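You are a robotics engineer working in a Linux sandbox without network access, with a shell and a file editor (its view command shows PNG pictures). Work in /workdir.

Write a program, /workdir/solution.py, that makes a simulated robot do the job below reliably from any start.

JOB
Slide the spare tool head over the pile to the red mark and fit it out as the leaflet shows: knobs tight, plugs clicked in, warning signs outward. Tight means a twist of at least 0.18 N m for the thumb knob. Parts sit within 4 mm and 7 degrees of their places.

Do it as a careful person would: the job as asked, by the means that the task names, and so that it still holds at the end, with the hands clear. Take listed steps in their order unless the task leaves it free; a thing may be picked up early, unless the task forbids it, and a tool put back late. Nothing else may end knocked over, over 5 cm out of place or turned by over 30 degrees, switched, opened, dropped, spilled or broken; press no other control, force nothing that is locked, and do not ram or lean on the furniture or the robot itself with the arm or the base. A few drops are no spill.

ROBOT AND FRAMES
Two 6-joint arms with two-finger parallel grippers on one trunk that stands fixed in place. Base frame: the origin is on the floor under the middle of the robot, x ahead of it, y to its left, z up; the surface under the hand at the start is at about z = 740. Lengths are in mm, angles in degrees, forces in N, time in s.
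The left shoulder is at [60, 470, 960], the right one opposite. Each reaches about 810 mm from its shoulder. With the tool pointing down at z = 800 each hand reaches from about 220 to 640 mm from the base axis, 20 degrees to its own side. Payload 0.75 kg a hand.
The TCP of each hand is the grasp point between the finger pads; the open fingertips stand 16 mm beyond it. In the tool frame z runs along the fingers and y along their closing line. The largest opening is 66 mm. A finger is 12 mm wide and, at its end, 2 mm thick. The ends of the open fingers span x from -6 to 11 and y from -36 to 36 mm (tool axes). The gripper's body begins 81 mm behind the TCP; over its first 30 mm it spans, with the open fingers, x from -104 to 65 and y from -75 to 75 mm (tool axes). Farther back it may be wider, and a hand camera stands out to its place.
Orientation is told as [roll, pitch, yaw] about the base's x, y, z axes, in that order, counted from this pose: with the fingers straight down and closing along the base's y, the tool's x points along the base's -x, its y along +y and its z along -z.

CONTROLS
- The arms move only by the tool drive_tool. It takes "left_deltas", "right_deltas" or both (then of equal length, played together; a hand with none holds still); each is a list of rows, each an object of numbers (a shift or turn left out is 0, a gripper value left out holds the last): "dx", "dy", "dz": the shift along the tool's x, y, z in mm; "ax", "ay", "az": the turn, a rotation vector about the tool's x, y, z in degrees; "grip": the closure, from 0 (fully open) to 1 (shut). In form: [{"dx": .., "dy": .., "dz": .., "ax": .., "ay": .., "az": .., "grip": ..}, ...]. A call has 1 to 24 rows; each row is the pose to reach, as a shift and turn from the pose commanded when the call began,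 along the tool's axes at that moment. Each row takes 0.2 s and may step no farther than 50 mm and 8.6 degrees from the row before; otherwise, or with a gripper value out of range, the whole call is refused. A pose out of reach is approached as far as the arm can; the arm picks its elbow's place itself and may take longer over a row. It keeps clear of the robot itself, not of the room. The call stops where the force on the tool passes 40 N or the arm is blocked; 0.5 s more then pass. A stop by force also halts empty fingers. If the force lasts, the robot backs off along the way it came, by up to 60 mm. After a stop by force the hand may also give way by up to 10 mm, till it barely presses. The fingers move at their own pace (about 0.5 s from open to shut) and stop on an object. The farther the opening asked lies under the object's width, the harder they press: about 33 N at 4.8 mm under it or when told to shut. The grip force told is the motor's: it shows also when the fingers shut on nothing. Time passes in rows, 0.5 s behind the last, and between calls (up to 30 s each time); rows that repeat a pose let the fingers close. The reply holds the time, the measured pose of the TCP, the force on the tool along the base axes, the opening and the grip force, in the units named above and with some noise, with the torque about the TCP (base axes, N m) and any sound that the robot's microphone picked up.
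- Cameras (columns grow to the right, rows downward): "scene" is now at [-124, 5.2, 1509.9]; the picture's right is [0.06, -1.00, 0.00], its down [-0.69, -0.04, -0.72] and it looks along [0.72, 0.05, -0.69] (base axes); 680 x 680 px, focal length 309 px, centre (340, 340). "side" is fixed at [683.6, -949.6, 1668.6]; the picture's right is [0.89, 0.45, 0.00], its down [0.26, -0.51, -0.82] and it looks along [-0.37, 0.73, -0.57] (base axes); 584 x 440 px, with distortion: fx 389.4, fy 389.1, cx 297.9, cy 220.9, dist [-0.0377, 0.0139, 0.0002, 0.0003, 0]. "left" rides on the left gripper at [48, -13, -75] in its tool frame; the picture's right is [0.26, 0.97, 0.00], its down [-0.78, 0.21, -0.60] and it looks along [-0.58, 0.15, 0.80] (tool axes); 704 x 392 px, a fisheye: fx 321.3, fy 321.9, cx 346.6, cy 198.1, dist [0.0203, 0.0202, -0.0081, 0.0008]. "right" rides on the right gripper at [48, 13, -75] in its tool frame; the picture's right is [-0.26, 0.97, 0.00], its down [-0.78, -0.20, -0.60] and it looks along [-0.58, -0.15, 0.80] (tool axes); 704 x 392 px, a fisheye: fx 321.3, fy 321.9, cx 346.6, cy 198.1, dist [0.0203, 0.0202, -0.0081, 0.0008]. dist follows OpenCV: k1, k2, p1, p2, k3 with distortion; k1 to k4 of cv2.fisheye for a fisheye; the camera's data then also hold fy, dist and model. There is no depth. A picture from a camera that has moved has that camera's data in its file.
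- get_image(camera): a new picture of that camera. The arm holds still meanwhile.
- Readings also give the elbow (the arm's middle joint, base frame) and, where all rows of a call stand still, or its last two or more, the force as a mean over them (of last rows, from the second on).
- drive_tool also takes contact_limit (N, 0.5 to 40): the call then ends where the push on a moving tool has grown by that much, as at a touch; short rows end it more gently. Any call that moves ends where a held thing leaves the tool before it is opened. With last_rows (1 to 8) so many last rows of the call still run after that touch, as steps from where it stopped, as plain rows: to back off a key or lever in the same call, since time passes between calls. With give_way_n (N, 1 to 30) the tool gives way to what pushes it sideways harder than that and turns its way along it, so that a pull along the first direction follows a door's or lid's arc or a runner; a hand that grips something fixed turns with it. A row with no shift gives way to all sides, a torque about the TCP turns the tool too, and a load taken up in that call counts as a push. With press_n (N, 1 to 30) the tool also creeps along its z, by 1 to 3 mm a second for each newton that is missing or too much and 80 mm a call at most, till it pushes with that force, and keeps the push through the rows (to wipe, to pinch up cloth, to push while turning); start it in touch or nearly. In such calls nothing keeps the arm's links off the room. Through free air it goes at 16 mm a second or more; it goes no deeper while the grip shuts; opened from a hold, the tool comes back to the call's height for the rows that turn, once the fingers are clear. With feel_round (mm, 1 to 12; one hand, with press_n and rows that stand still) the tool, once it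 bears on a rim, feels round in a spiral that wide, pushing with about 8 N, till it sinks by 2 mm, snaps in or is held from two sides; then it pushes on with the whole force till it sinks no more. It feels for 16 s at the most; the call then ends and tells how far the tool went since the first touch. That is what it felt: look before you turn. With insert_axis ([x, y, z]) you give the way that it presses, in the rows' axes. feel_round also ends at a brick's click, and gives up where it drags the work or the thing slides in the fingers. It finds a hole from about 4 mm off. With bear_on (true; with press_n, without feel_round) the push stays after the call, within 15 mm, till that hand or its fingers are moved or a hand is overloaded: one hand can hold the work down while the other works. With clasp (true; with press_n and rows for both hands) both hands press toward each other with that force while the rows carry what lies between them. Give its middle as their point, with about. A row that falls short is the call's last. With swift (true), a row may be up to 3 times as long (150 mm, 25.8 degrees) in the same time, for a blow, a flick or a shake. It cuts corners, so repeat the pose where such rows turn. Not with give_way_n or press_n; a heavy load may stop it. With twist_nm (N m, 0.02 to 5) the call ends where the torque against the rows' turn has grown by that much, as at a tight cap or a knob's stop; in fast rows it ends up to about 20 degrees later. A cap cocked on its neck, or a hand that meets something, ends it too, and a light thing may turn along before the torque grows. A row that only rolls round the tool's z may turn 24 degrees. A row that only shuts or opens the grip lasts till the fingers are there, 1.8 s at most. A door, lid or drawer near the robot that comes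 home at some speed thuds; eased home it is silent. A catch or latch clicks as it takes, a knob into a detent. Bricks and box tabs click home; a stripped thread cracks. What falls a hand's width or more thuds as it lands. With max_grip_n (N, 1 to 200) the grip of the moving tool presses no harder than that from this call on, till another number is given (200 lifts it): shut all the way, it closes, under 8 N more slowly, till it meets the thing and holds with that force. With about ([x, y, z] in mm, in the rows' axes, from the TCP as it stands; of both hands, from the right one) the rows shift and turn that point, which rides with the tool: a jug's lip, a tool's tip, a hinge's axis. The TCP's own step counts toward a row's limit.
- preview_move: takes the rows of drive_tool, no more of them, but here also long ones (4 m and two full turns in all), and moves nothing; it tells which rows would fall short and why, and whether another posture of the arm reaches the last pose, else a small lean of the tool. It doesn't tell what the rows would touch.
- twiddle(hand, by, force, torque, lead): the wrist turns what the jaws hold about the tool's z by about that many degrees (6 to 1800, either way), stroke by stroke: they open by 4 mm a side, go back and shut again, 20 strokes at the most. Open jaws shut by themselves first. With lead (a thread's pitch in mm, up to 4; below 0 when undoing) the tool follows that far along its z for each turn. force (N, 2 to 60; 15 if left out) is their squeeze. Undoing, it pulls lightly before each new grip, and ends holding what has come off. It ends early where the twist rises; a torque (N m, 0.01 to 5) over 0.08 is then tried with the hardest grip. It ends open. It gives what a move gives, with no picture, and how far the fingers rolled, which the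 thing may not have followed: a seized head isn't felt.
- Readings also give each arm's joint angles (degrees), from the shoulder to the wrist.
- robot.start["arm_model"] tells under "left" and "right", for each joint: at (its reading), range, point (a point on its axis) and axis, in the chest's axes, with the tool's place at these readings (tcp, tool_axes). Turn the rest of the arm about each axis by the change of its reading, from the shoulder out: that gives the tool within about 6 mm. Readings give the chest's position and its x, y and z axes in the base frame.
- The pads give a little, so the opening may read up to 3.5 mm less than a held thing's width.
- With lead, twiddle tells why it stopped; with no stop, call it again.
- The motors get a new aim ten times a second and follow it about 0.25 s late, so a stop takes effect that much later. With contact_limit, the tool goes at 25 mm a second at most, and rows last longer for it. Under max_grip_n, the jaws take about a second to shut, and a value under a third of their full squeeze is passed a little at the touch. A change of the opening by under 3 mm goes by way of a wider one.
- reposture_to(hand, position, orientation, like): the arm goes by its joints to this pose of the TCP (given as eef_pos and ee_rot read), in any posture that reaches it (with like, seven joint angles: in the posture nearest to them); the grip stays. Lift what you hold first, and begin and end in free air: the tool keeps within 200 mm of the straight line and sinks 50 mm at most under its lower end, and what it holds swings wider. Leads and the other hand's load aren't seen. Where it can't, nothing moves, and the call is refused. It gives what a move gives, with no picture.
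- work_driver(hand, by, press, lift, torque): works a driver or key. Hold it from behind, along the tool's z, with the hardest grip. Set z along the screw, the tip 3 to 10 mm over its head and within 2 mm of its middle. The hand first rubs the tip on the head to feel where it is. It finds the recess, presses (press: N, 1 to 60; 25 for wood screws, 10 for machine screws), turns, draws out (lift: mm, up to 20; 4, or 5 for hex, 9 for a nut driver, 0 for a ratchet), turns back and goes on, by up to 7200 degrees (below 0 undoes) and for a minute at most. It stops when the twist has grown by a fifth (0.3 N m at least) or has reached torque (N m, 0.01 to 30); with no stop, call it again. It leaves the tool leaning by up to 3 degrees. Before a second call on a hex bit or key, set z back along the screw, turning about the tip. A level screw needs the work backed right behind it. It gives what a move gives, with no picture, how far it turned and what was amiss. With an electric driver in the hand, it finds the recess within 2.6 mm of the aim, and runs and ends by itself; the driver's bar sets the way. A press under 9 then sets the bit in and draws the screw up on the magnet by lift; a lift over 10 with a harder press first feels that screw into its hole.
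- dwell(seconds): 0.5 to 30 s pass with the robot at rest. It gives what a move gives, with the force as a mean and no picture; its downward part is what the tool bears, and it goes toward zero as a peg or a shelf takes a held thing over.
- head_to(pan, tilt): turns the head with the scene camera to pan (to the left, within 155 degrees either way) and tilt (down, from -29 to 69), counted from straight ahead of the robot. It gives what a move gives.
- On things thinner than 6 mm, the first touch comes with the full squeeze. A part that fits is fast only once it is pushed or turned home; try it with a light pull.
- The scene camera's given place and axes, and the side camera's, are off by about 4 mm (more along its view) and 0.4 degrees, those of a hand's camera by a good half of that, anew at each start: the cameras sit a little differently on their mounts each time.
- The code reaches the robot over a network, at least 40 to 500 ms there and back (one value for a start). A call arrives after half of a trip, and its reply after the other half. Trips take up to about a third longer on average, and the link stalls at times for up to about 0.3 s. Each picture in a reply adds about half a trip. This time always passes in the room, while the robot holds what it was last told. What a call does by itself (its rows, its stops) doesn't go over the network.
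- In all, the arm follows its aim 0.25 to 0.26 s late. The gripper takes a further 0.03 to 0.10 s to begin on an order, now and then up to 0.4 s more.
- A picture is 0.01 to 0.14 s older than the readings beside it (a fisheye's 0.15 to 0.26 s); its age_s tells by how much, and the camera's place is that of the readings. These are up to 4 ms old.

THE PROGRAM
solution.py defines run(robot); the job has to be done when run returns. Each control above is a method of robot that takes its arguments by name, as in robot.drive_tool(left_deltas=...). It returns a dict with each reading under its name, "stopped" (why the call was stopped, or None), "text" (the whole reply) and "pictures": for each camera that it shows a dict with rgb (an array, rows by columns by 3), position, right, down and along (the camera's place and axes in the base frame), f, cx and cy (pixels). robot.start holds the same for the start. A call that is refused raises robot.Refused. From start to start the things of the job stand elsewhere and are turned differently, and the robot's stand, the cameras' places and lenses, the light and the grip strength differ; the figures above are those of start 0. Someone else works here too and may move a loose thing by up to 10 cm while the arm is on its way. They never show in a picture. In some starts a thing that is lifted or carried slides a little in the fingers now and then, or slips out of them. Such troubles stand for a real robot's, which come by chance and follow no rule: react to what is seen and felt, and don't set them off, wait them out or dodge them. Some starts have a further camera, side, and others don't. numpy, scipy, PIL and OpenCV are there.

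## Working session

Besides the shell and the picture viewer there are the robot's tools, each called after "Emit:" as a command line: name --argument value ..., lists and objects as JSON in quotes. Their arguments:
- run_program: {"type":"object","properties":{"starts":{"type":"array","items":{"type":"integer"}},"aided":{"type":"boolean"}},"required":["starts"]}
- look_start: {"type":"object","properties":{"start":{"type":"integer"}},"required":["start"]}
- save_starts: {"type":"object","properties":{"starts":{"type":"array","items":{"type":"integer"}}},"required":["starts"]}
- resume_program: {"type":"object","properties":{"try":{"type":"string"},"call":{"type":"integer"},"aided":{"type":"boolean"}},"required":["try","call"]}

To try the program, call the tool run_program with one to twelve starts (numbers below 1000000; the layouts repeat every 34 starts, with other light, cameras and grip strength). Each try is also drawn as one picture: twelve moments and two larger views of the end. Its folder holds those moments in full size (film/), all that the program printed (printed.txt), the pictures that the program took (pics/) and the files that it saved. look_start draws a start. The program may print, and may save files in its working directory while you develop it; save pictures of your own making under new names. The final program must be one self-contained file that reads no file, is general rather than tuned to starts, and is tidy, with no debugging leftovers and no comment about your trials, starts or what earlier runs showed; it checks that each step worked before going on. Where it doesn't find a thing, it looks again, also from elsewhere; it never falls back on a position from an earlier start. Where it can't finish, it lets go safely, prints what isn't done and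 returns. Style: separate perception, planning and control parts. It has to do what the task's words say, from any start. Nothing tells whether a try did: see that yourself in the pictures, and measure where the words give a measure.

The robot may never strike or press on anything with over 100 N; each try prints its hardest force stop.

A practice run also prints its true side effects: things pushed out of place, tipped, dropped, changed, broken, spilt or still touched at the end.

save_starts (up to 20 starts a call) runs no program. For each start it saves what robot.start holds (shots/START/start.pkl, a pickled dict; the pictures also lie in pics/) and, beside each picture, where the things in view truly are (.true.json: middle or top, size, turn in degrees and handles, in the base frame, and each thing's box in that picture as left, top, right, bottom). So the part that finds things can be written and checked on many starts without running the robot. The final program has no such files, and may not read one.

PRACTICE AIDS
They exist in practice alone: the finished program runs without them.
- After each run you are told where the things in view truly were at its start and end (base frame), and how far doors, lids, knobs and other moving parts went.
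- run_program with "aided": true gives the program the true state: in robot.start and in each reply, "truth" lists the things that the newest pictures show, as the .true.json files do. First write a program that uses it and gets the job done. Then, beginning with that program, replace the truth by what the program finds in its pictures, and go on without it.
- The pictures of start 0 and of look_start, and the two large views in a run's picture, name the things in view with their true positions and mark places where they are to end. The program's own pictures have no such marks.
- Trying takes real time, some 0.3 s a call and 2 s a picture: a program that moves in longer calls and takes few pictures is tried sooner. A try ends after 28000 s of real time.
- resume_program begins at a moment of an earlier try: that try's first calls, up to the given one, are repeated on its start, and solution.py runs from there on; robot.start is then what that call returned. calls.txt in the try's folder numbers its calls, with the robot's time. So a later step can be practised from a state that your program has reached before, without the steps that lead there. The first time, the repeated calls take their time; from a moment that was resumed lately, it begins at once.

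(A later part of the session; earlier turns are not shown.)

```bash
cd /workdir; cat runs/046_start10/log.txt | cut -c1-170 | sed -n 14,185p
```

```text
   [29] held [-0.7 0.0 1.5 0.4 -2.7 -0.6] 0.89 57 cam None w 2.9
   [30] held [-0.3 0.1 0.1 -0.5 0.4 -1.1] 0.84 57 cam 0.75 w 2.9
   [31] offered [-2.8 -2.0 -0.1 -1.3 3.3 -0.2] 0.94 123
   [32] offered [-0.3 -0.2 0.0 0.0 -0.2 0.1] 0.94 130
   [33] offered [-0.1 0.3 0.4 -0.3 -0.4 0.3] 0.92 132
   squeeze 5 47.6
   grip left 46.8 31.0 [-11.4, 9.7, -0.6]
   [34] held [0.7 -0.2 -1.1 0.5 0.5 0.2] 0.92 122 cam 0.69 w 46.8
   [35] held [-0.1 0.1 0.2 0.3 -0.1 0.1] 0.94 122 cam 0.69 w 46.8
== sg 0 left 1 g 172 1/-45 0/-45 cost 6.9 t 231.6
   TRUTH sucker guard [-193.   78.   -1.] 90
   [36] pre [-0.1 -0.6 -0.4 -0.2 0.1 0.2] 0.98 136 cam (0.63, 167)
   [37] pre [-0.8 0.5 -0.2 -0.6 0.2 0.1] 0.96 135 cam (0.68, 88)
   squeeze 5 47.6
   grip left 46.8 31.3 [2.3, -2.7, 0.1]
   [38] held [-0.3 -0.2 -0.6 0.9 0.1 -0.1] 0.94 126 cam 0.65 w 46.8
   bite [2.8 3.6]
   [39] held [0.0 0.0 -0.0 0.1 0.0 -0.1] 0.9 126 cam 0.7 w 46.8
== sg 0 left 1 g 172 1/-45 0/-45 cost 6.8 t 256.6
   [40] pre [0.8 -0.9 -0.0 -0.7 -0.0 -0.0] 0.98 127 cam (0.61, 174)
   [41] pre [-0.5 0.8 -0.6 -0.5 0.4 0.0] 0.95 136 cam (0.69, 87)
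   squeeze 5 0.0
>>> T the sucker guard was missed by the fingers
   TRUTH sucker guard [-179.   85.   -1.] 90
== searched 3 44 288.3 rg[5 -310 0] rg[5 -400 0] bn[-200 248 0] bn[-99 162 0] vv[-160 -42 0] fs[44 201 0] fs[-36 474 0] ls[-158 128 0] ls[-168 320 0] tk[-94 -318 0] tk[15
== sg 0 left 1 g 182 0/140 12/-0 cost 13.0 t 288.3
   [45] pre [-0.2 0.5 1.8 -0.4 -0.7 -0.3] 0.9 182 cam None
   [46] pre [-0.7 0.1 -0.2 1.0 -0.0 -0.0] 0.83 181 cam None
   press -9.0 [2.0, -3.1, 13.1] [-154.2 69.7 13.8]
   touched -1.9 [2.0, -3.1, 13.1]
   squeeze 5 62.1
   grip left 46.8 33.0 [-2.1, 3.8, 13.9]
   [47] held [0.5 -0.1 -0.4 0.1 0.9 0.4] 0.78 168 cam None w 46.8
   bite [4.4 4.4]
   [48] held [-0.1 0.1 0.2 -0.1 -0.1 -0.0] 0.85 168 cam None w 46.8
== sg 0 left 1 g 182 12/0 12/-0 cost 9.6 t 336.8
   TRUTH lifting sucker [-161.  195.   10.] 84
   [49] pre [-0.5 -1.3 0.2 -0.5 0.4 -0.2] 0.96 182 cam (0.59, 194)
   [50] pre [-0.4 0.1 -0.0 -0.1 0.0 -0.1] 0.86 182 cam (0.73, 96)
   press -9.0 [4.5, -5.9, 11.0] [-192.8 68.8 15.4]
   touched -1.8 [4.5, -5.9, 11.0]
   squeeze 5 47.6
   grip left 46.8 30.6 [4.1, -2.7, 16.9]
   [51] held [-1.5 -0.1 0.6 -0.0 -1.7 -0.2] 0.81 171 cam 0.64 w 46.8
   bite [2.4 2.4]
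   [52] held [0.2 0.0 -0.5 -0.5 0.6 0.2] 0.82 171 cam 0.74 w 46.8
== sg 0 left 1 g 182 12/-0 12/-0 cost 9.4 t 366.5
   [53] pre [0.5 -0.5 0.0 -0.4 0.0 0.2] 0.96 182 cam (0.63, 232)
   [54] pre [-0.3 0.1 -0.2 0.0 -0.0 -0.1] 0.89 182 cam (0.74, 96)
   squeeze 5 0.0
>>> T the sucker guard was missed by the fingers
   TRUTH sucker guard [-193.   97.   -1.] 90
== searched 3 57 399.9 rg[5 -310 0] rg[5 -400 0] bn[-200 248 0] bn[-99 162 0] vv[-160 -42 0] fs[44 201 0] fs[-36 474 0] ls[-168 320 0] tk[-94 -318 0] tk[150 -394 0] ss[-1
== sg 0 left 1 g 176 2/0 12/-45 cost 10.1 t 399.9
   [58] pre [-1.3 -0.5 1.9 -2.5 0.8 -0.7] 0.97 158 cam (0.73, 138)
   [59] pre [-0.2 0.4 0.0 0.4 -0.1 -0.1] 0.88 167 cam None
   press -9.0 [-0.3, -3.6, 12.4] [-174.0 89.6 14.3]
   touched -1.5 [-0.3, -3.6, 12.4]
   squeeze 5 58.5
   grip left 46.8 32.7 [0.5, -0.4, 16.5]
   [60] held [0.2 -0.1 -0.2 -0.1 -0.1 -0.0] 0.88 158 cam 0.64 w 46.8
   bite [4.2 4.2]
   [61] held [-0.0 -0.0 0.0 -0.1 -0.1 -0.0] 0.84 158 cam 0.73 w 46.8
== sg 0 left 1 g 175 0/-45 0/-90 cost 6.3 t 444.0
   [62] pre [0.2 -1.1 0.4 0.3 1.3 0.1] 0.97 164 cam (0.59, 186)
   [63] pre [-0.6 0.5 -0.2 0.5 -0.4 -0.0] 0.84 165 cam (0.7, 86)
   squeeze 5 47.6
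   grip left 46.8 30.3 [-0.7, 1.6, 0.3]
   [64] held [-0.3 -0.3 -0.9 -1.0 -0.2 -0.2] 0.83 159 cam 0.67 w 46.8
   bite [2.9 2.1]
   [65] held [-0.0 -0.0 0.0 0.0 -0.0 0.0] 0.89 160 cam None w 46.8
== sg 0 left 1 g 181 1/-90 0/-0 cost 7.2 t 470.3
   [66] pre [0.3 0.4 0.1 -0.3 -0.0 -0.1] 0.89 181 cam (0.66, 114)
   [67] pre [-0.2 0.7 -0.7 0.1 0.0 -0.0] 0.84 181 cam None
   squeeze 5 47.6
   grip left 46.8 30.1 [-1.3, 1.1, 0.0]
   [68] held [-1.3 -0.3 -1.5 -0.9 -0.3 -0.2] 0.8 170 cam 0.58 w 46.8
   bite [3.0 2.2]
   [69] held [-0.2 0.1 0.5 -0.2 -0.3 0.1] 0.87 170 cam None w 46.8
== sg 0 left 1 g 166 1/180 0/-135 cost 7.6 t 498.1
   [70] pre [1.2 -0.8 0.7 -0.9 -0.5 0.1] 0.97 165 cam None
   [71] pre [-0.5 0.1 -0.4 0.9 0.4 -0.0] 0.92 170 cam None
   press -9.0 [6.0, -5.9, 15.0] [-176.7 65.9 14.5]
   touched -1.4 [6.0, -5.9, 15.0]
   squeeze 5 56.4
   grip left 46.8 33.4 [4.0, -7.7, 12.6]
   [72] held [0.7 -0.2 0.1 1.1 0.1 -0.5] 0.92 160 cam None w 46.8
   bite [3.4 4.3]
   [73] held [0.1 0.0 -0.1 0.3 -0.0 -0.0] 0.94 160 cam None w 46.8
== sg 0 right 1 g 50 44/-1 20/90 cost 16.2 t 539.3
== sg 0 left 1 g 172 1/-135 47/13 cost 16.2 t 539.3
   [74] pre [0.6 -1.1 0.7 -0.5 -0.9 0.0] 0.98 127 cam (0.66, 74)
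   [75] pre [-0.3 0.3 -0.2 0.6 0.8 -0.0] 0.94 137 cam None
   press -9.0 [7.5, -10.2, 15.2] [-187.6 55.8 14.2]
   touched -1.4 [7.5, -10.2, 15.2]
   squeeze 5 61.9
   grip left 46.8 33.5 [3.7, -4.5, 12.0]
   [76] held [0.2 -0.1 0.5 1.3 -0.3 0.3] 0.9 120 cam 0.6 w 46.8
   bite [3.3 4.4]
   [77] held [-0.1 -0.0 -0.0 -0.3 0.2 0.0] 0.91 120 cam 0.68 w 46.8
   [78] offered [0.5 0.6 0.6 1.2 -0.2 -0.4] 0.73 176
   [79] offered [0.2 0.1 -0.1 -0.1 0.0 0.1] 0.7 177
   [80] offered [0.2 -0.2 0.4 0.0 0.1 0.2] 0.64 182
   squeeze 5 3.4
   grip right 3.4 13.4 [-4.1, -3.6, 0.6]
   [81] held [-0.2 0.1 1.0 0.4 0.6 0.4] 0.8 63 cam 0.79 w 3.4
   [82] held [-0.6 -0.1 0.4 -0.3 -2.6 -0.4] 0.87 61 cam 0.81 w 3.4
   [83] held [0.0 -0.0 0.3 -0.0 0.1 0.0] 0.87 61 cam 0.79 w 3.4
   settle [0.0 0.0 16.9] [-0.9 -1.1 -2.3]
   settle [0.0 0.0 16.9] [-0.1 0.3 0.4]
   tip to [0.0 0.0 8.9] [-0.4 2.9 10.4] [8.8, 8.2, 7.9]
   [84] held [-0.1 0.0 0.2 0.1 3.6 -0.3] 0.82 57 cam 0.8 w 3.4
   tip to [-0.4 0.6 0.0] [0.2 3.2 4.5] [9.3, 8.0, 13.7]
   tip to [-0.4 0.6 0.0] [0.5 3.7 4.5] [10.3, 8.6, 16.8]
   tip to [-0.4 0.6 24.9] [-0.7 -4.1 18.4] [-9.7, -7.9, 0.4]
   [85] held [0.2 -0.1 0.5 0.3 1.8 -0.0] 0.84 58 cam 0.8 w 2.9
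   [86] held [0.7 0.0 0.8 0.1 -1.1 -0.1] 0.83 58 cam 0.8 w 2.9
   settle [0.0 0.0 16.9] [0.8 0.5 1.1]
   settle [0.0 0.0 16.9] [-0.0 -0.9 -0.4]
   tip to [0.0 0.0 8.9] [-0.2 0.1 9.3] [7.5, 6.2, 3.3]
   [87] held [-0.4 -0.0 0.5 0.0 -1.0 -0.4] 0.84 48 cam 0.78 w 2.9
   tip to [-0.1 1.5 0.0] [0.9 6.1 7.4] [11.7, 9.5, 13.0]
   tip to [-0.1 1.5 0.0] [0.5 6.6 7.7] [12.3, 11.3, 14.3]
   tip to [-0.1 1.5 24.9] [1.2 -4.5 18.9] [-7.6, -4.8, 0.3]
   [88] held [-0.1 0.1 -0.1 0.2 4.4 -0.2] 0.85 59 cam 0.84 w 2.9
   [89] held [-0.0 0.0 -0.3 0.0 0.4 0.1] 0.83 60 cam 0.84 w 2.9
   settle [0.0 0.0 16.9] [-1.0 0.5 -1.2]
   settle [0.0 0.0 16.9] [-0.7 -0.1 -1.2]
   tip to [0.0 0.0 8.9] [-1.7 -1.2 6.6] [9.5, 8.0, 3.6]
   [90] held [-0.4 -0.1 0.4 -0.1 -0.3 -0.1] 0.87 46 cam 0.77 w 2.9
   tip to [-1.4 0.1 0.0] [-0.3 1.1 7.1] [9.7, 3.5, 12.9]
   tip to [-1.4 0.1 24.9] [-1.1 -2.4 22.5] [-5.8, -4.1, -0.9]
   [91] held [0.1 0.0 -0.4 -0.0 1.0 -0.1] 0.86 60 cam 0.8 w 2.9
>>> Trying again: the sucker guard did not go home.
   [92] held [0.6 0.1 -0.3 0.1 -0.9 -0.1] 0.75 61 cam 0.8 w 2.9
== sg 0 left 1 g 172 47/13 0/-45 cost 11.7 t 645.3
== sg 0 right 1 g 50 held 44/-1 cost 11.7 t 645.3
   [93] held [-0.2 0.1 -1.7 0.0 0.8 0.1] 0.74 65 cam 0.77 w 2.9
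   [94] offered [-3.8 -3.0 1.6 -0.8 6.2 4.5] 0.9 123
   [95] offered [-0.7 -0.1 0.3 0.5 0.4 -0.4] 0.96 130
   [96] offered [0.1 -0.1 0.4 -0.3 -0.4 0.3] 0.91 133
   squeeze 5 47.6
   grip left 46.8 30.7 [-6.2, 6.3, 0.8]
   [97] held [0.0 -0.2 -0.8 0.6 0.3 0.3] 0.92 121 cam 0.7 w 46.8
   [98] held [-0.0 0.0 0.1 -0.1 0.2 -0.1] 0.87 120 cam 0.66 w 46.8
== sg 0 right 1 g 51 45/-8 30/90 cost 15.7 t 693.8
== sg 0 left 1 g 172 1/-45 47/13 cost 15.7 t 693.8
   [99] pre [0.3 -1.2 -1.1 -1.1 -0.1 -0.0] 0.98 134 cam (0.61, 168)
   [100] pre [-0.6 0.3 -0.3 -0.7 0.2 -0.0] 0.94 134 cam (0.68, 91)
   squeeze 5 47.6
   grip left 46.8 31.0 [-2.8, 4.0, 4.1]
   [101] held [-0.2 -0.1 -0.6 0.7 -0.0 -0.1] 0.96 122 cam 0.68 w 46.8
   bite [1.8 2.4]
   [102] held [0.0 0.0 -0.0 -0.0 -0.0 -0.0] 0.94 121 cam 0.66 w 46.8
   [103] offered [0.4 1.5 -0.1 1.1 -0.2 -0.1] 0.68 177
   [104] offered [0.1 0.4 -0.0 0.1 -0.3 -0.3] 0.63 178
   [105] offered [-0.2 -0.3 0.4 -0.4 0.2 0.3] 0.68 178
   squeeze 5 3.4
   grip right 3.4 12.2 [0.4, 1.2, -0.7]
   [106] held [-0.3 -0.1 0.4 0.4 1.0 0.6] 0.69 72 cam 0.77 w 3.4
   [107] held [-1.0 -0.1 0.4 -0.4 -0.5 -0.5] 0.82 71 cam 0.79 w 3.4
   settle [0.0 0.0 16.9] [1.8 1.2 2.0]
   settle [0.0 0.0 16.9] [0.2 0.2 0.3]
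   tip to [0.0 0.0 8.9] [0.2 2.9 9.8] [5.0, 3.7, 4.4]
   [108] held [-0.6 -0.1 0.8 -0.2 1.5 0.3] 0.87 64 cam 0.82 w 3.4
   tip to [0.1 2.8 0.0] [0.2 3.6 -0.9] [3.4, 1.1, 6.3]
   TRUTH sucker guard [-51. -25. 122.] 0
   [109] seated sg [-0.2 0.1 0.4 -0.5 0.1 0.6] z 100.4 0.76 168 cam 0.75
>>> Not done: 2 x sheet separator not fitted; 2 x thumb knob not fitted; 2 x lifting sucker not fitted; 2 x forwarding sucker not fitted; 1 x vacuum valve not fitted; 2 x
real time 732 robot 763.9 MB 321 cpu 57
```

```bash
cd /workdir; cat src/24_parts.py; cat src/44_parts_seen.py
```

```text
class Kind:
    """A sort of part. Its frame has the origin at its foot and z along its upright axis."""

    def __init__(self, name, body, seats, entry, grasps, folds, tint=None, bulk=(0, 0, 0), sides=((1, 0, 0),),
                 short=0.0, relay=3.0, tip=0.0, over=11.0, lead_in=0.0, slant=0.0, clicks=False, slots=(), frail=()):
        self.name, self.body, self.skin = name, body, body.skin(5.0)
        self.tint, self.bulk = tint, vec(*bulk)         # its colour, and the point where most of that is
        self.rests = [np.eye(4)] + [self._lying(vec(*side)) for side in sides]
        self.seats = [pose(seat) for seat in seats]     # its places on the head
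        self.entry = entry          # height over its place at which it is just clear
        self.high = entry + over    # the height at which it is brought
        self.tip = tip * UP         # the point that meets the hole or the stud
        self.lead_in = vec(-lead_in, 0, 0)      # where it comes down before its place, and is looked at
        self.slant = nudged(np.eye(4), vec(0, 0, 0, 0, slant, 0), self.tip)     # as it is held on its way in
        self.short = short          # height over its place at which it may be let go
        self.clicks = clicks
        self.slots = [pose(slot) for slot in slots]     # where the rack holds it
        self.relay = relay          # the cost of standing it on the table on its way
        self.topples = relay == np.inf      # it is passed from hand to hand instead, or laid flat
        self.grasps, self.sites, self.widths, self.costs = map(np.array, zip(*grasps, *frail))
        self.frail = np.arange(len(self.grasps)) >= len(grasps)     # grasps that seldom hold a part that lies
        self.symmetries = np.array([pose(rotation=rot_z(360 * i / folds)) for i in range(folds)])
        self.round = folds > 2
        self.height = body.corners[:, 2].max()
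        self.middle = body.middle

    def _lying(self, side):
        """Its pose on a table when it has fallen toward one side."""
        planes = ConvexHull(self.body.skin(2.0)).equations
        facing = planes[planes[:, :3] @ side > 0.1]
        reach = -(facing[:, :3] @ self.skin.mean(0) + facing[:, 3]) / (facing[:, :3] @ side)
        *normal, offset = facing[reach.argmin()]
        return pose(-offset * UP, aligning(vec(*normal), -UP))


def pinches(site, width, azimuth=0, leans=range(-60, 141, 10), best=20, back=0.0, cost=0.0):
    """Grasps of a site on a part, as (tool pose, site, width, cost). back draws the hand back along its fingers."""
    grasps = []
    for lean in leans:
        axes = leaning(azimuth, lean)
        price = cost + back / 4 + abs(lean - best) / 40 + (abs(best) < 45) * (max(0, lean - 45) / 15 + (lean < 0))
        grasps.append((pose(site - axes @ (PINCH + back * UP), axes), site, width, price))
    return grasps


def top_pinches(height, top, width, cost=0.0, **options):
    """Grasps of a part's top end: a deep one, and for want of room some with the fingertips alone."""
    return [grasp for z, back, more in ((height, 0, 0), (height, 5, 0), (top - 4, 3.5, 1), (top - 3, 5.5, 2))
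            for grasp in pinches(z * UP, width, back=back, cost=cost + more, **options)]


def end_pinches(length):
    """Grasps from end to end of a part that lies, good only for laying it down elsewhere."""
    site = length / 2 * UP
    return [(pose(site - axes @ (PINCH + back * UP), axes), site, length, 8 + back / 4)
            for axes in (turn((90, 0, 0)), turn((-90, 0, 0))) for back in (0, 4)]


# Colours against the table's, as log ratios (lightness, red, yellow): the mean and the spread.
BLACK, DARK = vec((-1.1, 0, -0.13), (0.3, 0.12, 0.2)), vec((-0.7, -0.07, -0.27), (0.3, 0.12, 0.15))
BRASS, YELLOW = vec((-0.55, 0.17, 0.52), (0.25, 0.09, 0.2)), vec((-0.1, 0.04, 0.9), (0.3, 0.1, 0.35))
BLUE, PALE = vec((-0.45, -0.32, -0.72), (0.35, 0.17, 0.27)), vec((-0.2, -0.05, -0.22), (0.3, 0.08, 0.1))


def pair(x, y, z):
    return [(x, -y, z), (x, y, z)]


def make_sucker(name, cup, shank, flange, grip, colours, tint, place):
    shell, band, rubber = colours
    body = Body(2.0).lathe([
        (cup, 0, rubber), (cup, 0.9, rubber), (4, 5.7, "brass"), (4, 12.5, shell),
        (shank - 4.25, 12.5, shell), (shank, 17.6, shell), (shank, 46.8, shell), (flange, 46.8, shell),
        (flange, 49.9, shell), (flange - 0.75, 50.6, shell), (grip, 50.6, shell), (grip, 63.9, band),
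        (grip, 69, shell), (grip, 71.6, shell), (grip - 1, 72.9, shell), (4.1, 73.4, "brass")])
    return Kind(name, body, pair(*place, PLATE_TOP - 46.8), 46.8, top_pinches(63, 72.5, 2 * grip), 36,
                tint, (0, 0, 44))


def make_plug(name, stem, radius, spot, colour, tint, places):
    top = stem + 22.4
    body = Body(1.5).lathe([
        (2.6, 0, "bronze"), (3.9, 2.3, "bronze"), (3.9, stem, colour), (radius, stem, colour),
        (radius, top - 1.75, colour), (radius - 1.1, top, colour), (spot, top + 0.35, "dark")])
    grasps = top_pinches(stem + 14, top - 1, 2 * radius) + end_pinches(top)
    return Kind(name, body, [vec(*place) - stem * UP for place in places], stem, grasps, 36,
                tint, (0, 0, stem + 10), relay=8, clicks=True)


KNOB_GRIP, KNOB_PITCH, THREAD = vec(0, 0, 22), 1.0, 6.4     # THREAD: its way from first bite to seat


def make_knob():
    body = Body(1.5).lathe([(10, 0, "dark"), (10, 4.2, "dark"), (7.5, 4.2, "dark"), (7.5, 15.2, "dark"),
                            (15, 15.2, "dark"), (15, 25.7, "dark"), (13, 28.3, "lid")])
    grasps = top_pinches(KNOB_GRIP[2], 26.5, 30, best=10) + end_pinches(28.3)
    grasps += pinches(18 * UP, 30, leans=range(120, 181, 10), back=4)
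    return Kind("thumb knob", body, pair(-58.1, 86, PLATE_TOP + 3.2), STUD_TOP - PLATE_TOP - 3.2, grasps, 36,
                DARK, (0, 0, 19), [(1, 0, 0), (0, 0, 1)], short=THREAD)


def make_separator():
    body = Body(2.5)
    for xs, zs in (((-16.2, 10.9), (65.1, 68.6)), ((-16.2, -13.1), (7.1, 65.1)), ((-44.7, -13.1), (5, 7.1))):
        body.box(xs, (-11.85, 11.85), zs, edges=False)
    body.strip([(10.9, 65.1), (10.9, 68.6), (-16.2, 68.6), (-16.2, 7.1), (-44.7, 7.1), (-44.7, 5),
                (-13.1, 5), (-13.1, 65.1)], 11.85).circle(0, 0, 68.6, 3.9)
    body.box((-44.3, -9.6), (-13, 13), (0, 5)).lathe([(9.4, 8.6, "dark"), (9.4, 15.8, "dark")], -34, 0)
    body.lines([(-16.3, y, z) for y, z in ((3.1, 22.2), (3.1, 54.8), (-3.1, 54.8), (-3.1, 22.2))], True)
    grasps = pinches(vec(-15, 0, 68), 24, best=25) + pinches(vec(-12, 0, 70), 24, 180, best=0, cost=1)
    for x, azimuth in itertools.product((-14, -4, 5), (0, 180)):
        grasps += pinches(vec(x, 0, 66.5), 24, azimuth, back=4.5, cost=1.5 + (x + 14) / 20)
    for z, azimuth, sense in itertools.product((28, 38), (90, -90), (1, -1)):       # by its web, from the side
        grasps += pinches(vec(-14.65, 0, z), 3.1, azimuth, sense * np.arange(50, 101, 10), 90 * sense, 3)
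    by_ends = [grasp for (y, back), azimuth in itertools.product(((0, 0), (0, 4.5), (-7, 4.5), (7, 4.5)), (90, -90))
               for grasp in pinches(vec(-2.6, y, 67), 27, azimuth, range(-60, 71, 10), 20, back, 1.5 + abs(y) / 7)]
    return Kind("sheet separator", body, pair(-58.1, 86, PLATE_TOP - 65.3), STUD_TOP - PLATE_TOP,
                grasps, 1, YELLOW, (-10, 0, 60), [(1, 0, 0), (-1, 0, 0), (0, 1, 0), (0, -1, 0)],
                short=9.5, tip=65.3, over=19, lead_in=14, slant=2.5, frail=by_ends)


def make_guide():
    body = Body(2.5).box((-8.6, 8.6), (-12.6, 12.6), (52.1, 73.1))
    body.box((-3.75, 3.75), (-9.6, 9.6), (0, 52.1))
    grasps = top_pinches(66, 72, 25.5, cost=3.5) + top_pinches(66, 72, 17.5, azimuth=90)
    return Kind("rear guide", body, pair(-16, 123, PLATE_TOP - 52.1), 52.1, grasps, 2,
                DARK, (0, 0, 61), [(1, 0, 0), (0, 1, 0)], short=4, relay=8, lead_in=24,
                slots=[(5, -310, 0), (5, -400, 0)])


# Points on the guard's front: on its two warning signs, and on the bare plate about them.
SIGNS = vec(*[(-2.1, side * y, z) for side in (1, -1) for y in range(9, 30, 5) for z in (18, 23, 29, 35, 40)])
MARGIN = vec(*[(-2.1, y, z) for y in (-38.5, 0, 38.5) for z in (18, 23, 29, 35, 40)],
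             *[(-2.1, y, z) for y in range(-30, 31, 10) for z in (5, 11)])


def make_guard():
    body = Body(3.0).box((-2, 2), (-44.8, 44.8), (0, 47.7))
    for side in (1, -1):
        body.lines([(-2.1, side * y, z) for y, z in ((6, 15.8), (32, 15.8), (32, 43.7), (6, 43.7))], True)
    grasps = [grasp for azimuth in (90, -90) for y in (0, -20, 20, -35, 35) for grasp in
              pinches(vec(0, y, 43), 4, azimuth, range(-60, 71, 10), cost=abs(y) / 20)]
    for end, z in itertools.product((1, -1), (25, 38)):     # by its ends, for sweeping
        grasps += pinches(vec(0, 42 * end, z), 4, 90 * end, leans=(-35, -45), cost=4)
    for face, azimuth, y, lean in itertools.product((90, -90), (90, -90), (0, -15, 15), (0, 12, 24)):
        site, axes = vec(0, y, 23.85), rot_y(face) @ leaning(azimuth, lean)      # by its edges, when it lies flat
        grasps.append((pose(site - axes @ (PINCH[0], 0, FINGERTIP - 1.2 + lean / 11), axes), site, 47.7,
                       1 + abs(y) / 20 + lean / 8))
    return Kind("sucker guard", body, [(-36, 0, PLATE_TOP)], 13.9, grasps, 1, DARK, (0, 0, 30),
                relay=np.inf, slots=[(75, -355, 0)])


SEPARATOR, KNOB, GUIDE, GUARD = make_separator(), make_knob(), make_guide(), make_guard()
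GUARD_FLIPS = np.array([nudged(np.eye(4), 180 * twist, GUARD.middle) for twist in np.eye(7, 6, -1)[[0, 6, 4, 5]]])
FORWARDER = make_sucker("forwarding sucker", 12, 12.5, 17, 11.7, ("pale", "green", "green"), PALE, (-8, 74))
LIFTER = make_sucker("lifting sucker", 9, 9.45, 14, 8.65, ("dark", "dark", "dark"), BLACK, (-10, 24))
VALVE = make_plug("vacuum valve", 19.4, 12.1, 7.4, "blue", BLUE, [(46, -30, CARRIAGE_TOP)])
NOZZLE = make_plug("blower nozzle", 23.7, 8.05, 4.9, "brass", BRASS, pair(-58, 22, PLATE_TOP))

# Things that the hand works on and does not carry: the head's handle, and the front of a fitted separator.
GRIP = Kind("red handle", Body(3).lathe([(12, -15, "red"), (12, 12, "red")]), [], 0,
            pinches(0 * UP, 24, leans=range(-20, 71, 10)), 36)
WEB = Kind("web", SEPARATOR.body, [], 0, pinches(vec(-32, 0, 63), 0, leans=range(20, 61, 10), best=30), 1)
WEB_FLUSH = -15.0           # the x of a separator's front when its web lies against the head's plate

# The leaflet's steps after the slide, in its order.
STEPS = [[SEPARATOR], [KNOB], [LIFTER, FORWARDER], [VALVE, NOZZLE], [GUARD, GUIDE]]
KINDS = sum(STEPS, [])


# =============================================================================
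# Perception: the pose of a part that is roughly known
# =============================================================================

def fit_thing(view, thing, screens, freedom, pivot, trials=()):
    """Fit a body's pose to the view, starting also from the likeliest of some trial twists.

    Returns the pose and its fit.
    """
    body, where = thing
    starts = [where]
    points, tangents = visible_edges(view, [thing], screens)
    if len(trials) and len(points) >= 8:
        motions = np.array([nudged(np.eye(4), twist, pivot) for twist in trials])
        turns = np.swapaxes(motions[:, :3, :3], 1, 2)
        pixels, normals = edge_normals(view, points @ turns + motions[:, None, :3, 3], tangents @ turns)
        scores = edge_agreement(view, pixels, normals, 1.2).mean(1)
        while len(starts) < 4:
            best = scores.argmax()
            starts.append(motions[best] @ where)
            scores[np.linalg.norm(pixels - pixels[best], axis=2).mean(1) < 4] = -1
    found = []
    for start in starts:
        for reaches in ((4, 3, 2), (2, 1.5, 1.5)):
            fit = fit_edges(view, *visible_edges(view, [(body, start)], screens), pivot, freedom, reaches)
            start = fit.motion @ start
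        found.append((start, fit))
    merits = [fit.support * min(1.0, fit.count / 60) + 0.06 * (k == 0) for k, (_, fit) in enumerate(found)]
    return found[int(np.argmax(merits))]


def twist_grid(*axes):
    """All sums of steps along some twists, each given as (twist of one step, steps either way)."""
    ranges = [[k * np.asarray(twist, float) for k in range(-count, count + 1)] for twist, count in axes]
    return np.array([sum(steps) for steps in itertools.product(*ranges)])


def fit_standing(view, part, screens, doubt):
    """The pose of a part that rests on something, within doubt mm of where it is believed.

    A part that stands is taken to stand square, unless it is seen to lean or to hang on an edge.
    """
    x, y, z, roll, pitch, yaw = np.eye(6)
    shifts, screens = [(x * doubt / 3, 5), (y * doubt / 3, 5)], screens + view.fingers()

    def fitted(rise, tilt, axes):
        freedom = np.diag([doubt, doubt, rise, tilt, tilt, 3.0 if part.shows_yaw else 0.01])
        trials = twist_grid(*shifts, *axes, *[(4 * yaw, 1)] * part.shows_yaw)
        return fit_thing(view, part.thing, screens, freedom, part.middle, trials)

    if not part.upright:
        return fitted(1.0, 2.0, [])
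    where, fit = fitted(0.4, 0.5, [])
    if fit.support < 0.5 and part.kind.clicks:
        perched = fitted(2.0, 4.0, [(2.5 * z, 1), (5 * roll, 1), (5 * pitch, 1)])
        if perched[1].support > fit.support + 0.12:
            return perched
    return nudged(part.pose, twist_between(part.pose, where) * (1, 1, 0, 0, 0, 1), part.pose[:3, 3]), fit


def fit_held(view, kind, hold, screens):
    """The pose in the tool's frame of a part between the fingers, which may have slid or swung."""
    tool = view.tool
    axes = np.kron(np.eye(2), tool[:3, :3])
    freedom = axes @ np.diag([2, 0.5, 2, 2, 5, 2])
    for slide, swing in ((3, 3), (7, 9)):
        trials = twist_grid((1.2 * axes[:, 0], slide), (1.5 * axes[:, 2], slide), (3 * axes[:, 4], swing))
        where, fit = fit_thing(view, (kind.body, tool @ hold), screens + view.fingers(), freedom,
                               apply(tool, PINCH), trials)
        if fit.support > 0.5:
            break
    return inverse(tool) @ where, fit


def fit_offered(view, part, screens, doubt):
    """The pose of a part that the other hand holds out, within doubt mm of where it is believed."""
    trials = twist_grid(*[(step * doubt / 3, 4) for step in np.eye(6)[:3]])
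    return fit_thing(view, part.thing, screens + view.fingers(), np.diag([doubt] * 3 + [2.0] * 3), part.middle, trials)


def fit_seated(view, part, screens):
    """The pose of a part in or over its seat."""
    _, _, z, _, _, yaw = np.eye(6)
    freedom = np.diag([0.6, 0.6, 4, 2, 2, 0.01 if part.kind.round else 3.0])
    axes = [(1.5 * z, 8)] + [(4 * yaw, 2)] * (not part.kind.round)
    pivot = apply(part.pose, part.kind.tip)
    return fit_thing(view, part.thing, screens + view.fingers(), freedom, pivot, twist_grid(*axes))
```

```bash
cd /workdir; cat runs/046_start13/log.txt | cut -c1-150 | grep -E "^==|touched|bite|grip|>>>|TRUTH|seated|tip to" | head -100
```

```text
== searched 26 26 112.0 rg[5 -400 0] rg[5 -310 0] sg[75 -356 0] bn[-138 132 0] bn[-158 90 0] vv[118 216 0] fs[-138 186 0] fs[-96 458 0] ls[-198 407 0]
== slide right 40/40 t 112.0
== sg 0 left 1 g 181 43/-136 0/-90 cost 16.8 t 134.7
== sg 0 right 1 g 51 30/90 51/22 cost 16.8 t 134.7
   grip right 3.0 22.8 [3.9, -0.1, 3.6]
   grip left 47.0 22.2 [-6.6, 10.2, 0.5]
== sg 0 left 1 g 175 1/-90 0/-90 cost 6.9 t 191.0
   TRUTH sucker guard [-174.  272.    3.] 90
>>> T the sucker guard was missed by the fingers
   TRUTH sucker guard [-193.  274.    3.] 90
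== searched 3 40 224.0 rg[5 -400 0] rg[5 -310 0] bn[-138 132 0] bn[-158 90 0] vv[118 216 0] fs[-138 186 0] fs[-96 458 0] ls[-198 407 0] ls[66 206 0] t
== sg 0 left 1 g 176 0/-93 12/-90 cost 10.8 t 224.0
   touched -1.8 [2.2, -2.8, 10.3]
   grip left 47.0 23.0 [2.2, -6.9, 13.5]
   bite [4.3 4.6]
== sg 0 left 1 g 166 1/90 0/-90 cost 7.7 t 253.0
   grip left 47.0 22.3 [-0.3, 0.3, 0.6]
   bite [2.1 2.6]
== sg 0 left 1 g 166 1/-90 0/-90 cost 6.7 t 286.3
   TRUTH sucker guard [-178.  273.    3.] 90
>>> T the sucker guard was missed by the fingers
   TRUTH sucker guard [-197.  273.    3.] 90
== searched 3 54 315.4 rg[5 -400 0] rg[5 -310 0] bn[-138 132 0] bn[-158 90 0] vv[118 216 0] fs[-138 186 0] fs[-96 458 0] ls[-198 407 0] ls[66 206 0] t
== sg 0 left 1 g 167 0/-90 12/-90 cost 10.8 t 315.4
   touched -2.3 [3.6, -5.4, 10.9]
   grip left 47.0 23.5 [0.7, -2.1, 10.2]
   bite [3.7 4.8]
== sg 0 left 1 g 166 1/-90 0/90 cost 7.5 t 344.9
   touched -2.8 [-2.7, -1.3, 11.3]
   grip left 47.1 22.1 [5.1, -4.8, 13.0]
   bite [4.0 4.2]
== sg 0 left 1 g 175 1/-90 0/-90 cost 6.5 t 380.6
   grip left 47.0 21.0 [-4.1, 4.7, 2.3]
   bite [2.4 2.0]
== sg 0 left 1 g 166 1/90 0/-90 cost 7.7 t 403.8
>>> T the sucker guard was missed by the fingers
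== searched 3 71 438.0 rg[5 -400 0] rg[5 -310 0] bn[-138 132 0] bn[-158 90 0] vv[118 216 0] fs[-138 186 0] fs[-96 458 0] ls[-198 407 0] ls[66 206 0] t
== sg 0 left 1 g 175 0/-88 0/90 cost 7.5 t 438.0
   touched -2.1 [1.9, -3.9, 7.0]
   grip left 47.0 22.6 [1.7, -6.6, 12.7]
   bite [4.4 4.6]
== sg 0 right 1 g 50 44/-1 20/90 cost 15.9 t 470.6
== sg 0 left 1 g 172 1/-90 47/13 cost 15.9 t 470.6
   grip left 47.2 21.7 [-2.2, 1.3, 5.2]
   bite [3.8 3.9]
   grip right 3.6 7.6 [-10.6, -11.2, -0.3]
   tip to [0.0 0.0 8.9] [0.3 -0.4 8.9] [2.1, 2.5, 6.2]
   tip to [0.0 0.0 17.9] [0.0 -0.8 16.3] [-13.4, -9.2, -0.2]
   tip to [0.0 0.0 24.9] [0.6 -0.5 24.7] [-9.6, -7.4, -0.7]
   tip to [0.0 0.0 8.9] [0.3 0.7 10.1] [6.0, 5.5, 3.3]
   tip to [0.9 1.2 0.0] [1.3 5.5 5.9] [4.0, 4.0, 11.3]
   tip to [0.9 1.2 0.0] [0.9 5.0 1.8] [7.0, 7.5, 9.9]
   tip to [0.9 1.2 0.0] [-0.3 2.5 -0.5] [10.5, 12.5, 7.4]
   TRUTH sucker guard [-35. -39. 133.] 9
   [90] seated sg [0.3 0.6 4.9 -4.9 -0.1 0.1] z 104.9 0.72 198 cam 0.76
   [91] seated sg [-0.5 -1.0 7.7 -2.1 -1.4 8.3] z 107.7 0.42 204 cam 0.69
   [92] seated sg [0.1 -0.1 7.1 -1.3 1.4 6.6] z 107.1 0.47 200 cam 0.73
   [93] seated sg [0.1 -0.6 7.1 -2.2 -1.1 10.8] z 107.1 0.48 191 cam 0.7
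   [94] seated sg [-1.3 -0.5 9.1 -3.8 -1.0 3.9] z 109.1 0.57 199 cam 0.71
>>> Trying again: the sucker guard sits badly.
== sg 0 right 1 g 8 15/90 20/90 cost 0.9 t 552.0
   grip right 3.0 23.8 [2.7, 3.4, 2.8]
   tip to [0.0 0.0 8.9] [0.0 0.4 9.7] [8.5, 6.8, 3.0]
   tip to [0.3 0.3 0.0] [-0.4 0.2 -0.5] [3.9, 2.7, 5.3]
   TRUTH sucker guard [-36. -38. 126.] 3
   [100] seated sg [1.0 0.1 -13.4 1.7 -2.1 0.5] z 86.6 0.63 124 cam 0.77
   [101] seated sg [0.2 0.2 0.0 0.0 -3.1 0.2] z 100.0 0.72 156 cam 0.71
>>> Not done: 2 x sheet separator not fitted; 2 x thumb knob not fitted; 2 x lifting sucker not fitted; 2 x forwarding sucker not fitted; 1 x vacuum v
```

```bash
cd /workdir; cat runs/046_start12/log.txt | cut -c1-260 | grep -vE "held \[|settle|squeeze" | head -150
```

```text
located left 6.2 [-588.8 -68.5 -738.6]
cal left [0.71, 0.69, 0.73, 0.7, 0.72, 0.71] [0.0 0.1 -0.2 -0.0 0.4 0.3]
cal right [0.7, 0.73, 0.66, 0.7, 0.75, 0.73] [0.0 0.1 -0.2 -2.3 0.6 0.5]
== searched 26 26 142.5 rg[5 -310 0] rg[5 -400 0] sg[75 -356 0] bn[-169 228 0] bn[-140 454 0] vv[151 192 0] fs[-203 -94 0] fs[124 38 0] ls[-184 313 0] ls[-58 416 0] tk[-160 -180 0] tk[-142 -510 0] ss[78 -551 0] ss[-162 -339 0] missing []
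== slide left 40/-30 t 153.4
   HEAD moved -39.8 to -39.8
hard ['fs']
== vv F left 1 g 32 50/-50 50/40 cost 8.3 t 169.8
   [27] pre [-0.8 0.2 0.0 0.0 0.0 -0.0] 0.82 133 cam None
   [28] pre [0.6 -0.4 0.0 0.0 0.0 -0.0] 0.84 130 cam None
   grip left 22.6 22.4 [-11.8, 1.5, 4.7]
== sg F left 1 g 142 37/50 55/1 cost 38.4 t 227.9
== sg F right 1 g 23 32/84 40/76 cost 38.4 t 227.9
   TRUTH vacuum valve [-156.   51.   17.] 0
   [31] pre [-0.3 0.6 0.0 0.0 0.0 0.1] 0.76 105 cam None
   [32] pre [0.4 0.7 0.0 0.0 0.0 0.4] 0.66 123 cam None
   grip right 5.9 22.2 [-2.1, 0.0, -6.9]
   [37] offered [-1.7 -3.7 -0.5 -0.1 -0.2 0.3] 0.78 75
   [38] offered [0.5 0.7 0.0 -0.3 0.3 0.1] 0.92 66
   [39] offered [-0.5 0.6 0.4 0.1 -0.2 -0.2] 0.9 66
   grip left 3.0 23.3 [-0.5, 2.1, 3.1]
== sweep 0 left 1 t 295.9
   [43] sweep [-0.8 0.8 -2.2 -0.2 0.1 0.2] [131.6 19.3 76.5] low 32.7 [23.2, -16.9, -7.1]
   TRUTH forwarding sucker [127.  90.  10.] 84
   [44] sweep [-0.4 -2.6 1.5 -0.5 -0.1 -0.2] [142.4 52.3 69.0] low 22.8 [-16.0, 9.6, 3.7]
   TRUTH forwarding sucker [120. 121.  10.] 84
   [45] sweep [1.7 -0.1 4.2 -0.6 -0.5 -0.0] [137.9 87.6 70.4] low 22.7 [19.7, -13.2, -7.2]
   TRUTH forwarding sucker [124. 145.   9.] 84
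   [46] sweep [-0.8 -0.7 4.4 -0.3 -0.1 0.0] [154.3 119.2 60.3] low 12.4 [22.4, -12.2, -4.5]
   TRUTH forwarding sucker [110. 176.   9.] 84
   [47] sweep [0.1 -4.7 5.5 -1.0 -0.4 0.1] [141.8 148.2 58.9] low 9.8 [-23.8, 11.6, 3.1]
   TRUTH forwarding sucker [106. 210.   8.] 84
   [48] sweep [-0.3 -3.5 5.1 -0.8 -0.4 -0.1] [140.9 181.6 58.6] low 9.6 [23.0, -11.5, -2.5]
   TRUTH forwarding sucker [104. 241.   9.] 84
   [49] sweep [0.4 -3.8 13.8 -0.8 -1.2 -0.3] [134.2 213.2 63.1] low 17.3 [15.1, -7.8, -2.1]
   TRUTH forwarding sucker [105. 245.   8.] 84
   [50] sweep [4.0 -2.5 12.4 -0.3 -1.3 -0.3] [137.6 215.0 62.1] low 16.4 [-14.1, 6.2, 8.2]
   [51] sweep [-0.7 0.9 1.3 -0.0 0.1 -0.0] [132.1 218.7 131.7] low 85.4 [1.1, -0.3, -8.8]
== sg F left 1 g 172 47/13 0/-45 cost 20.8 t 352.9
== sg F right 1 g 50 32/72 44/-1 cost 20.8 t 352.9
== sg F left 1 g 142 held 37/50 cost 20.8 t 352.9
   [54] offered [1.7 2.6 1.4 1.1 -0.4 0.4] 0.68 201
   [55] offered [-0.3 -0.1 0.4 0.4 -0.2 0.2] 0.63 202
   [56] offered [-0.3 0.2 0.7 -0.2 0.1 -0.1] 0.66 202
   grip right 3.6 6.5 [-7.4, -13.3, 0.2]
   [59] offered [-0.9 -3.1 2.3 -1.4 0.2 -0.9] 0.83 122
   [60] offered [0.0 -0.0 0.0 -0.2 -0.4 0.5] 0.83 128
   [61] offered [-0.1 0.1 0.2 0.0 -0.2 0.1] 0.79 131
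   grip left 47.0 22.5 [-6.3, 4.4, 0.8]
   TRUTH sucker guard [-181.  171.   -3.] 90
== searched 9 72 488.5 rg[5 -310 0] rg[5 -400 0] sg[-159 185 4]L bn[-169 228 0] bn[-140 454 0] vv[-153 48 0] ls[-184 313 0] ls[-58 416 0] tk[-160 -180 0] tk[-142 -510 0] ss[78 -551 0] ss[-162 -339 0] fs[114 205 11]L missing []
== sg F left 1 g 141 45/45 45/13 cost 36.4 t 488.5
== sg F right 1 g 50 44/-1 32/72 cost 36.4 t 488.5
== sg F left 1 g 172 1/-45 47/13 cost 36.4 t 488.5
   TRUTH sucker guard [-189.  118.   -3.] 90
   [73] pre [-1.4 -1.5 0.0 0.1 0.1 0.0] 0.1 131 cam (0.65, 157)
>>> Trying again: the sucker guard is not where it was.
   TRUTH sucker guard [-192.   97.   -2.] 90
== searched 3 76 538.3 rg[5 -310 0] rg[5 -400 0] bn[-169 228 0] bn[-140 454 0] vv[-153 48 0] ls[-184 313 0] ls[-58 416 0] tk[-160 -180 0] tk[-142 -510 0] ss[78 -551 0] ss[-162 -339 0] fs[114 205 11]L sg[-169 110 1]L missing []
== sg F left 1 g 141 56/38 45/13 cost 40.5 t 538.3
== sg F right 1 g 52 38/-13 33/67 cost 40.5 t 538.3
== sg F left 1 g 173 0/-45 54/19 cost 40.5 t 538.3
   [77] pre [-0.8 0.3 1.0 -0.0 0.9 0.7] 0.97 130 cam (0.59, 172)
   [78] pre [-0.8 0.8 0.2 -0.3 0.1 0.0] 0.97 131 cam (0.62, 98)
   press -9.0 [0.9, -1.1, 9.8] [-175.5 83.2 14.2]
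   touched -1.6 [0.9, -1.1, 9.8]
   grip left 47.1 23.0 [6.5, -1.2, 12.4]
   ! left 575.5 ['stopped in row 5 (left hand): the held thing left the tool; the commanded pose is now the measured one']
>>> Trying again: the sucker guard slipped out of the left hand.
   TRUTH sucker guard [-194.  101.   -2.] 90
== searched 3 81 594.8 rg[5 -310 0] rg[5 -400 0] bn[-169 228 0] bn[-140 454 0] vv[-153 48 0] ls[-184 313 0] ls[-58 416 0] tk[-160 -180 0] tk[-142 -510 0] ss[78 -551 0] ss[-162 -339 0] fs[114 205 11]L sg[-172 115 2]L missing []
== sg F left 1 g 141 45/45 45/13 cost 36.6 t 594.8
== sg F right 1 g 50 44/-1 32/72 cost 36.6 t 594.8
== sg F left 1 g 172 0/-43 47/13 cost 36.6 t 594.8
   [82] pre [-0.0 -0.5 -0.0 0.0 0.6 -1.0] 0.97 126 cam (0.6, 168)
   [83] pre [-0.4 -0.2 -0.4 -0.6 0.4 -0.1] 0.97 132 cam (0.61, 96)
   press -9.0 [9.7, -8.4, 12.6] [-176.8 85.5 14.1]
   touched -1.6 [9.7, -8.4, 12.6]
   grip left 47.0 23.0 [3.9, -1.3, 12.5]
   bite [3.8 4.5]
   [86] offered [1.3 1.0 0.5 1.3 -0.4 -0.2] 0.75 152
   [87] offered [0.5 -0.2 0.4 -0.3 0.4 0.1] 0.69 181
   [88] offered [-0.1 -0.3 -0.4 -0.1 -0.2 -0.1] 0.71 182
   grip right 3.9 3.1 [7.6, 7.2, 1.3]
   [91] offered [-1.1 -2.5 -1.8 0.3 -0.8 0.7] 0.87 89
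   [92] offered [-0.1 0.9 1.0 -0.2 0.1 -0.1] 0.84 93
   [93] offered [-0.1 0.4 0.8 -0.0 0.1 -0.0] 0.86 88
   grip left 3.0 23.4 [-2.3, 2.4, 0.3]
== sweep 0 left 1 t 696.3
   TRUTH forwarding sucker [102. 254.   8.] 84
   [97] sweep [-0.5 -0.4 -1.5 -0.2 0.1 -0.0] [113.0 214.4 46.1] low 1.1 [19.4, -8.1, -1.1]
   TRUTH forwarding sucker [104. 273.   9.] 84
   [98] sweep [-1.2 -8.8 0.5 -0.8 0.0 -0.1] [117.5 237.2 48.2] low 3.3 [16.6, -6.3, -0.7]
   TRUTH forwarding sucker [105. 317.   7.] 84
   [99] sweep [1.3 -0.0 -0.3 -0.2 -0.1 0.2] [120.0 278.5 47.5] low 2.5 [18.1, -3.6, -1.6]
   [100] sweep [0.2 0.1 0.7 -0.3 -0.2 -0.0] [119.2 262.5 129.9] low 84.9 [4.7, -1.2, -0.5]
== sg F left 1 g 172 47/13 0/-45 cost 20.8 t 734.0
== sg F right 1 g 50 32/72 44/-1 cost 20.8 t 734.0
== sg F left 1 g 141 held 45/45 cost 20.8 t 734.0
   [103] offered [1.7 3.1 1.7 1.8 -0.8 0.5] 0.6 200
   [104] offered [-0.0 0.5 0.5 0.3 -0.1 0.3] 0.63 201
   [105] offered [-0.4 -0.3 0.7 -0.4 0.2 -0.2] 0.65 200
   grip right 3.0 23.6 [-8.1, -12.7, -1.1]
   [108] offered [-1.1 -3.3 2.7 -1.2 -1.3 -1.8] 0.81 123
   [109] offered [0.1 -0.0 0.5 -0.8 -0.4 0.3] 0.82 131
   [110] offered [0.0 -0.3 -0.3 0.9 -0.1 0.5] 0.78 129
   grip left 47.0 22.4 [-3.8, 2.8, -0.5]
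== searched 9 122 871.7 rg[5 -310 0] rg[5 -400 0] bn[-169 228 0] bn[-140 454 0] vv[-153 48 0] ls[-184 313 0] ls[-58 416 0] tk[-160 -180 0] tk[-142 -510 0] ss[78 -551 0] ss[-162 -339 0] sg[-160 181 2]L fs[113 276 11]L missing []
== sg F left 1 g 141 45/45 45/2 cost 34.9 t 871.7
== sg F right 1 g 50 44/-1 32/72 cost 34.9 t 871.7
== sg F left 1 g 172 0/-45 47/13 cost 34.9 t 871.7
   [123] pre [0.9 0.4 -0.3 0.0 0.2 0.0] 0.97 130 cam (0.67, 154)
   [124] pre [-0.2 0.2 -0.4 -0.8 0.4 -0.1] 0.96 133 cam (0.61, 94)
   grip left 47.0 21.4 [7.4, -5.9, 0.3]
   bite [2.1 2.7]
   [127] offered [1.0 -0.6 0.9 1.1 -0.1 -0.1] 0.74 182
   [128] offered [0.2 -0.2 0.2 0.1 -0.2 -0.1] 0.74 155
   [129] offered [-0.2 -0.2 0.5 -0.2 0.1 0.1] 0.68 188
   grip right 3.9 3.5 [-1.9, -0.4, 0.1]
   [132] offered [0.3 -2.4 -3.0 -1.5 0.8 -1.1] 0.85 93
   [133] offered [0.1 0.7 0.6 0.1 -0.0 0.1] 0.85 92
   [134] offered [-0.2 0.3 0.2 -0.1 0.0 -0.0] 0.87 92
   grip left 3.0 22.6 [-10.3, 6.9, 0.0]
== sweep 0 left 1 t 978.0
   TRUTH forwarding sucker [105. 323.   7.] 84
   [138] sweep [-0.3 -0.9 -1.7 -0.3 0.0 -0.1] [117.3 278.4 46.8] low 1.9 [17.8, -6.6, -8.3]
   TRUTH forwarding sucker [105. 356.   7.] 84
   [139] sweep [-1.0 -0.4 -2.2 -0.1 0.3 0.0] [121.3 311.3 46.2] low 1.4 [15.5, -3.9, -7.9]
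   TRUTH forwarding sucker [104. 387.   7.] 84
   [140] sweep [-1.7 -1.1 -1.6 -0.2 0.4 -0.0] [119.8 342.5 46.6] low 1.8 [17.6, -4.8, -8.4]
   [141] sweep [0.1 -0.6 -0.2 -0.2 0.1 -0.2] [122.1 327.0 129.4] low 84.5 [3.2, -1.1, -7.3]
== sg F left 1 g 172 47/13 0/-45 cost 20.8 t 1015.6
== sg F right 1 g 50 32/72 44/-1 cost 20.8 t 1015.6
== sg F left 1 g 141 held 45/45 cost 20.8 t 1015.6
   [144] offered [1.0 3.0 -0.7 1.2 -0.2 0.4] 0.63 198
   [145] offered [-0.2 -0.3 -0.3 -0.1 0.1 -0.0] 0.63 198
   [146] offered [0.0 0.1 -0.0 -0.2 0.1 -0.1] 0.62 198
   grip right 3.6 6.2 [2.3, 5.0, 3.0]
   [149] offered [-0.9 -2.2 2.1 -1.3 0.3 -0.3] 0.81 124
   [150] offered [-0.1 -0.3 0.0 -0.4 -0.1 0.1] 0.8 130
   [151] offered [0.0 0.0 0.2 0.1 -0.2 0.2] 0.82 131
   grip left 47.1 22.3 [-2.0, 2.5, 2.3]
== searched 9 163 1156.0 rg[5 -310 0] rg[5 -400 0] bn[-169 228 0] bn[-140 454 0] vv[-153 48 0] ls[-184 313 0] ls[-58 416 0] tk[-160 -180 0] tk[-142 -510 0] ss[78 -551 0] ss[-162 -339 0] sg[-158 183 2]L fs[116 346 11]L missing []
== fs 1 left 1 g 32 43/74 50/-70 cost 6.0 t 1156.0
   [164] pre [-0.5 -0.4 -0.5 0.4 0.0 -0.7] 0.6 214 cam None
   [165] pre [-0.0 0.3 0.1 0.1 0.0 0.0] 0.64 176 cam None
   grip left 21.7 21.2 [4.2, 2.6, 0.0]
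   ! left 1190.0 ['stopped in row 7 (left hand): the held thing left the tool; the commanded pose is now the measured one']
>>> Trying again: the forwarding sucker slipped out of the left hand.
   TRUTH forwarding sucker [132. 411.   8.] 84
```

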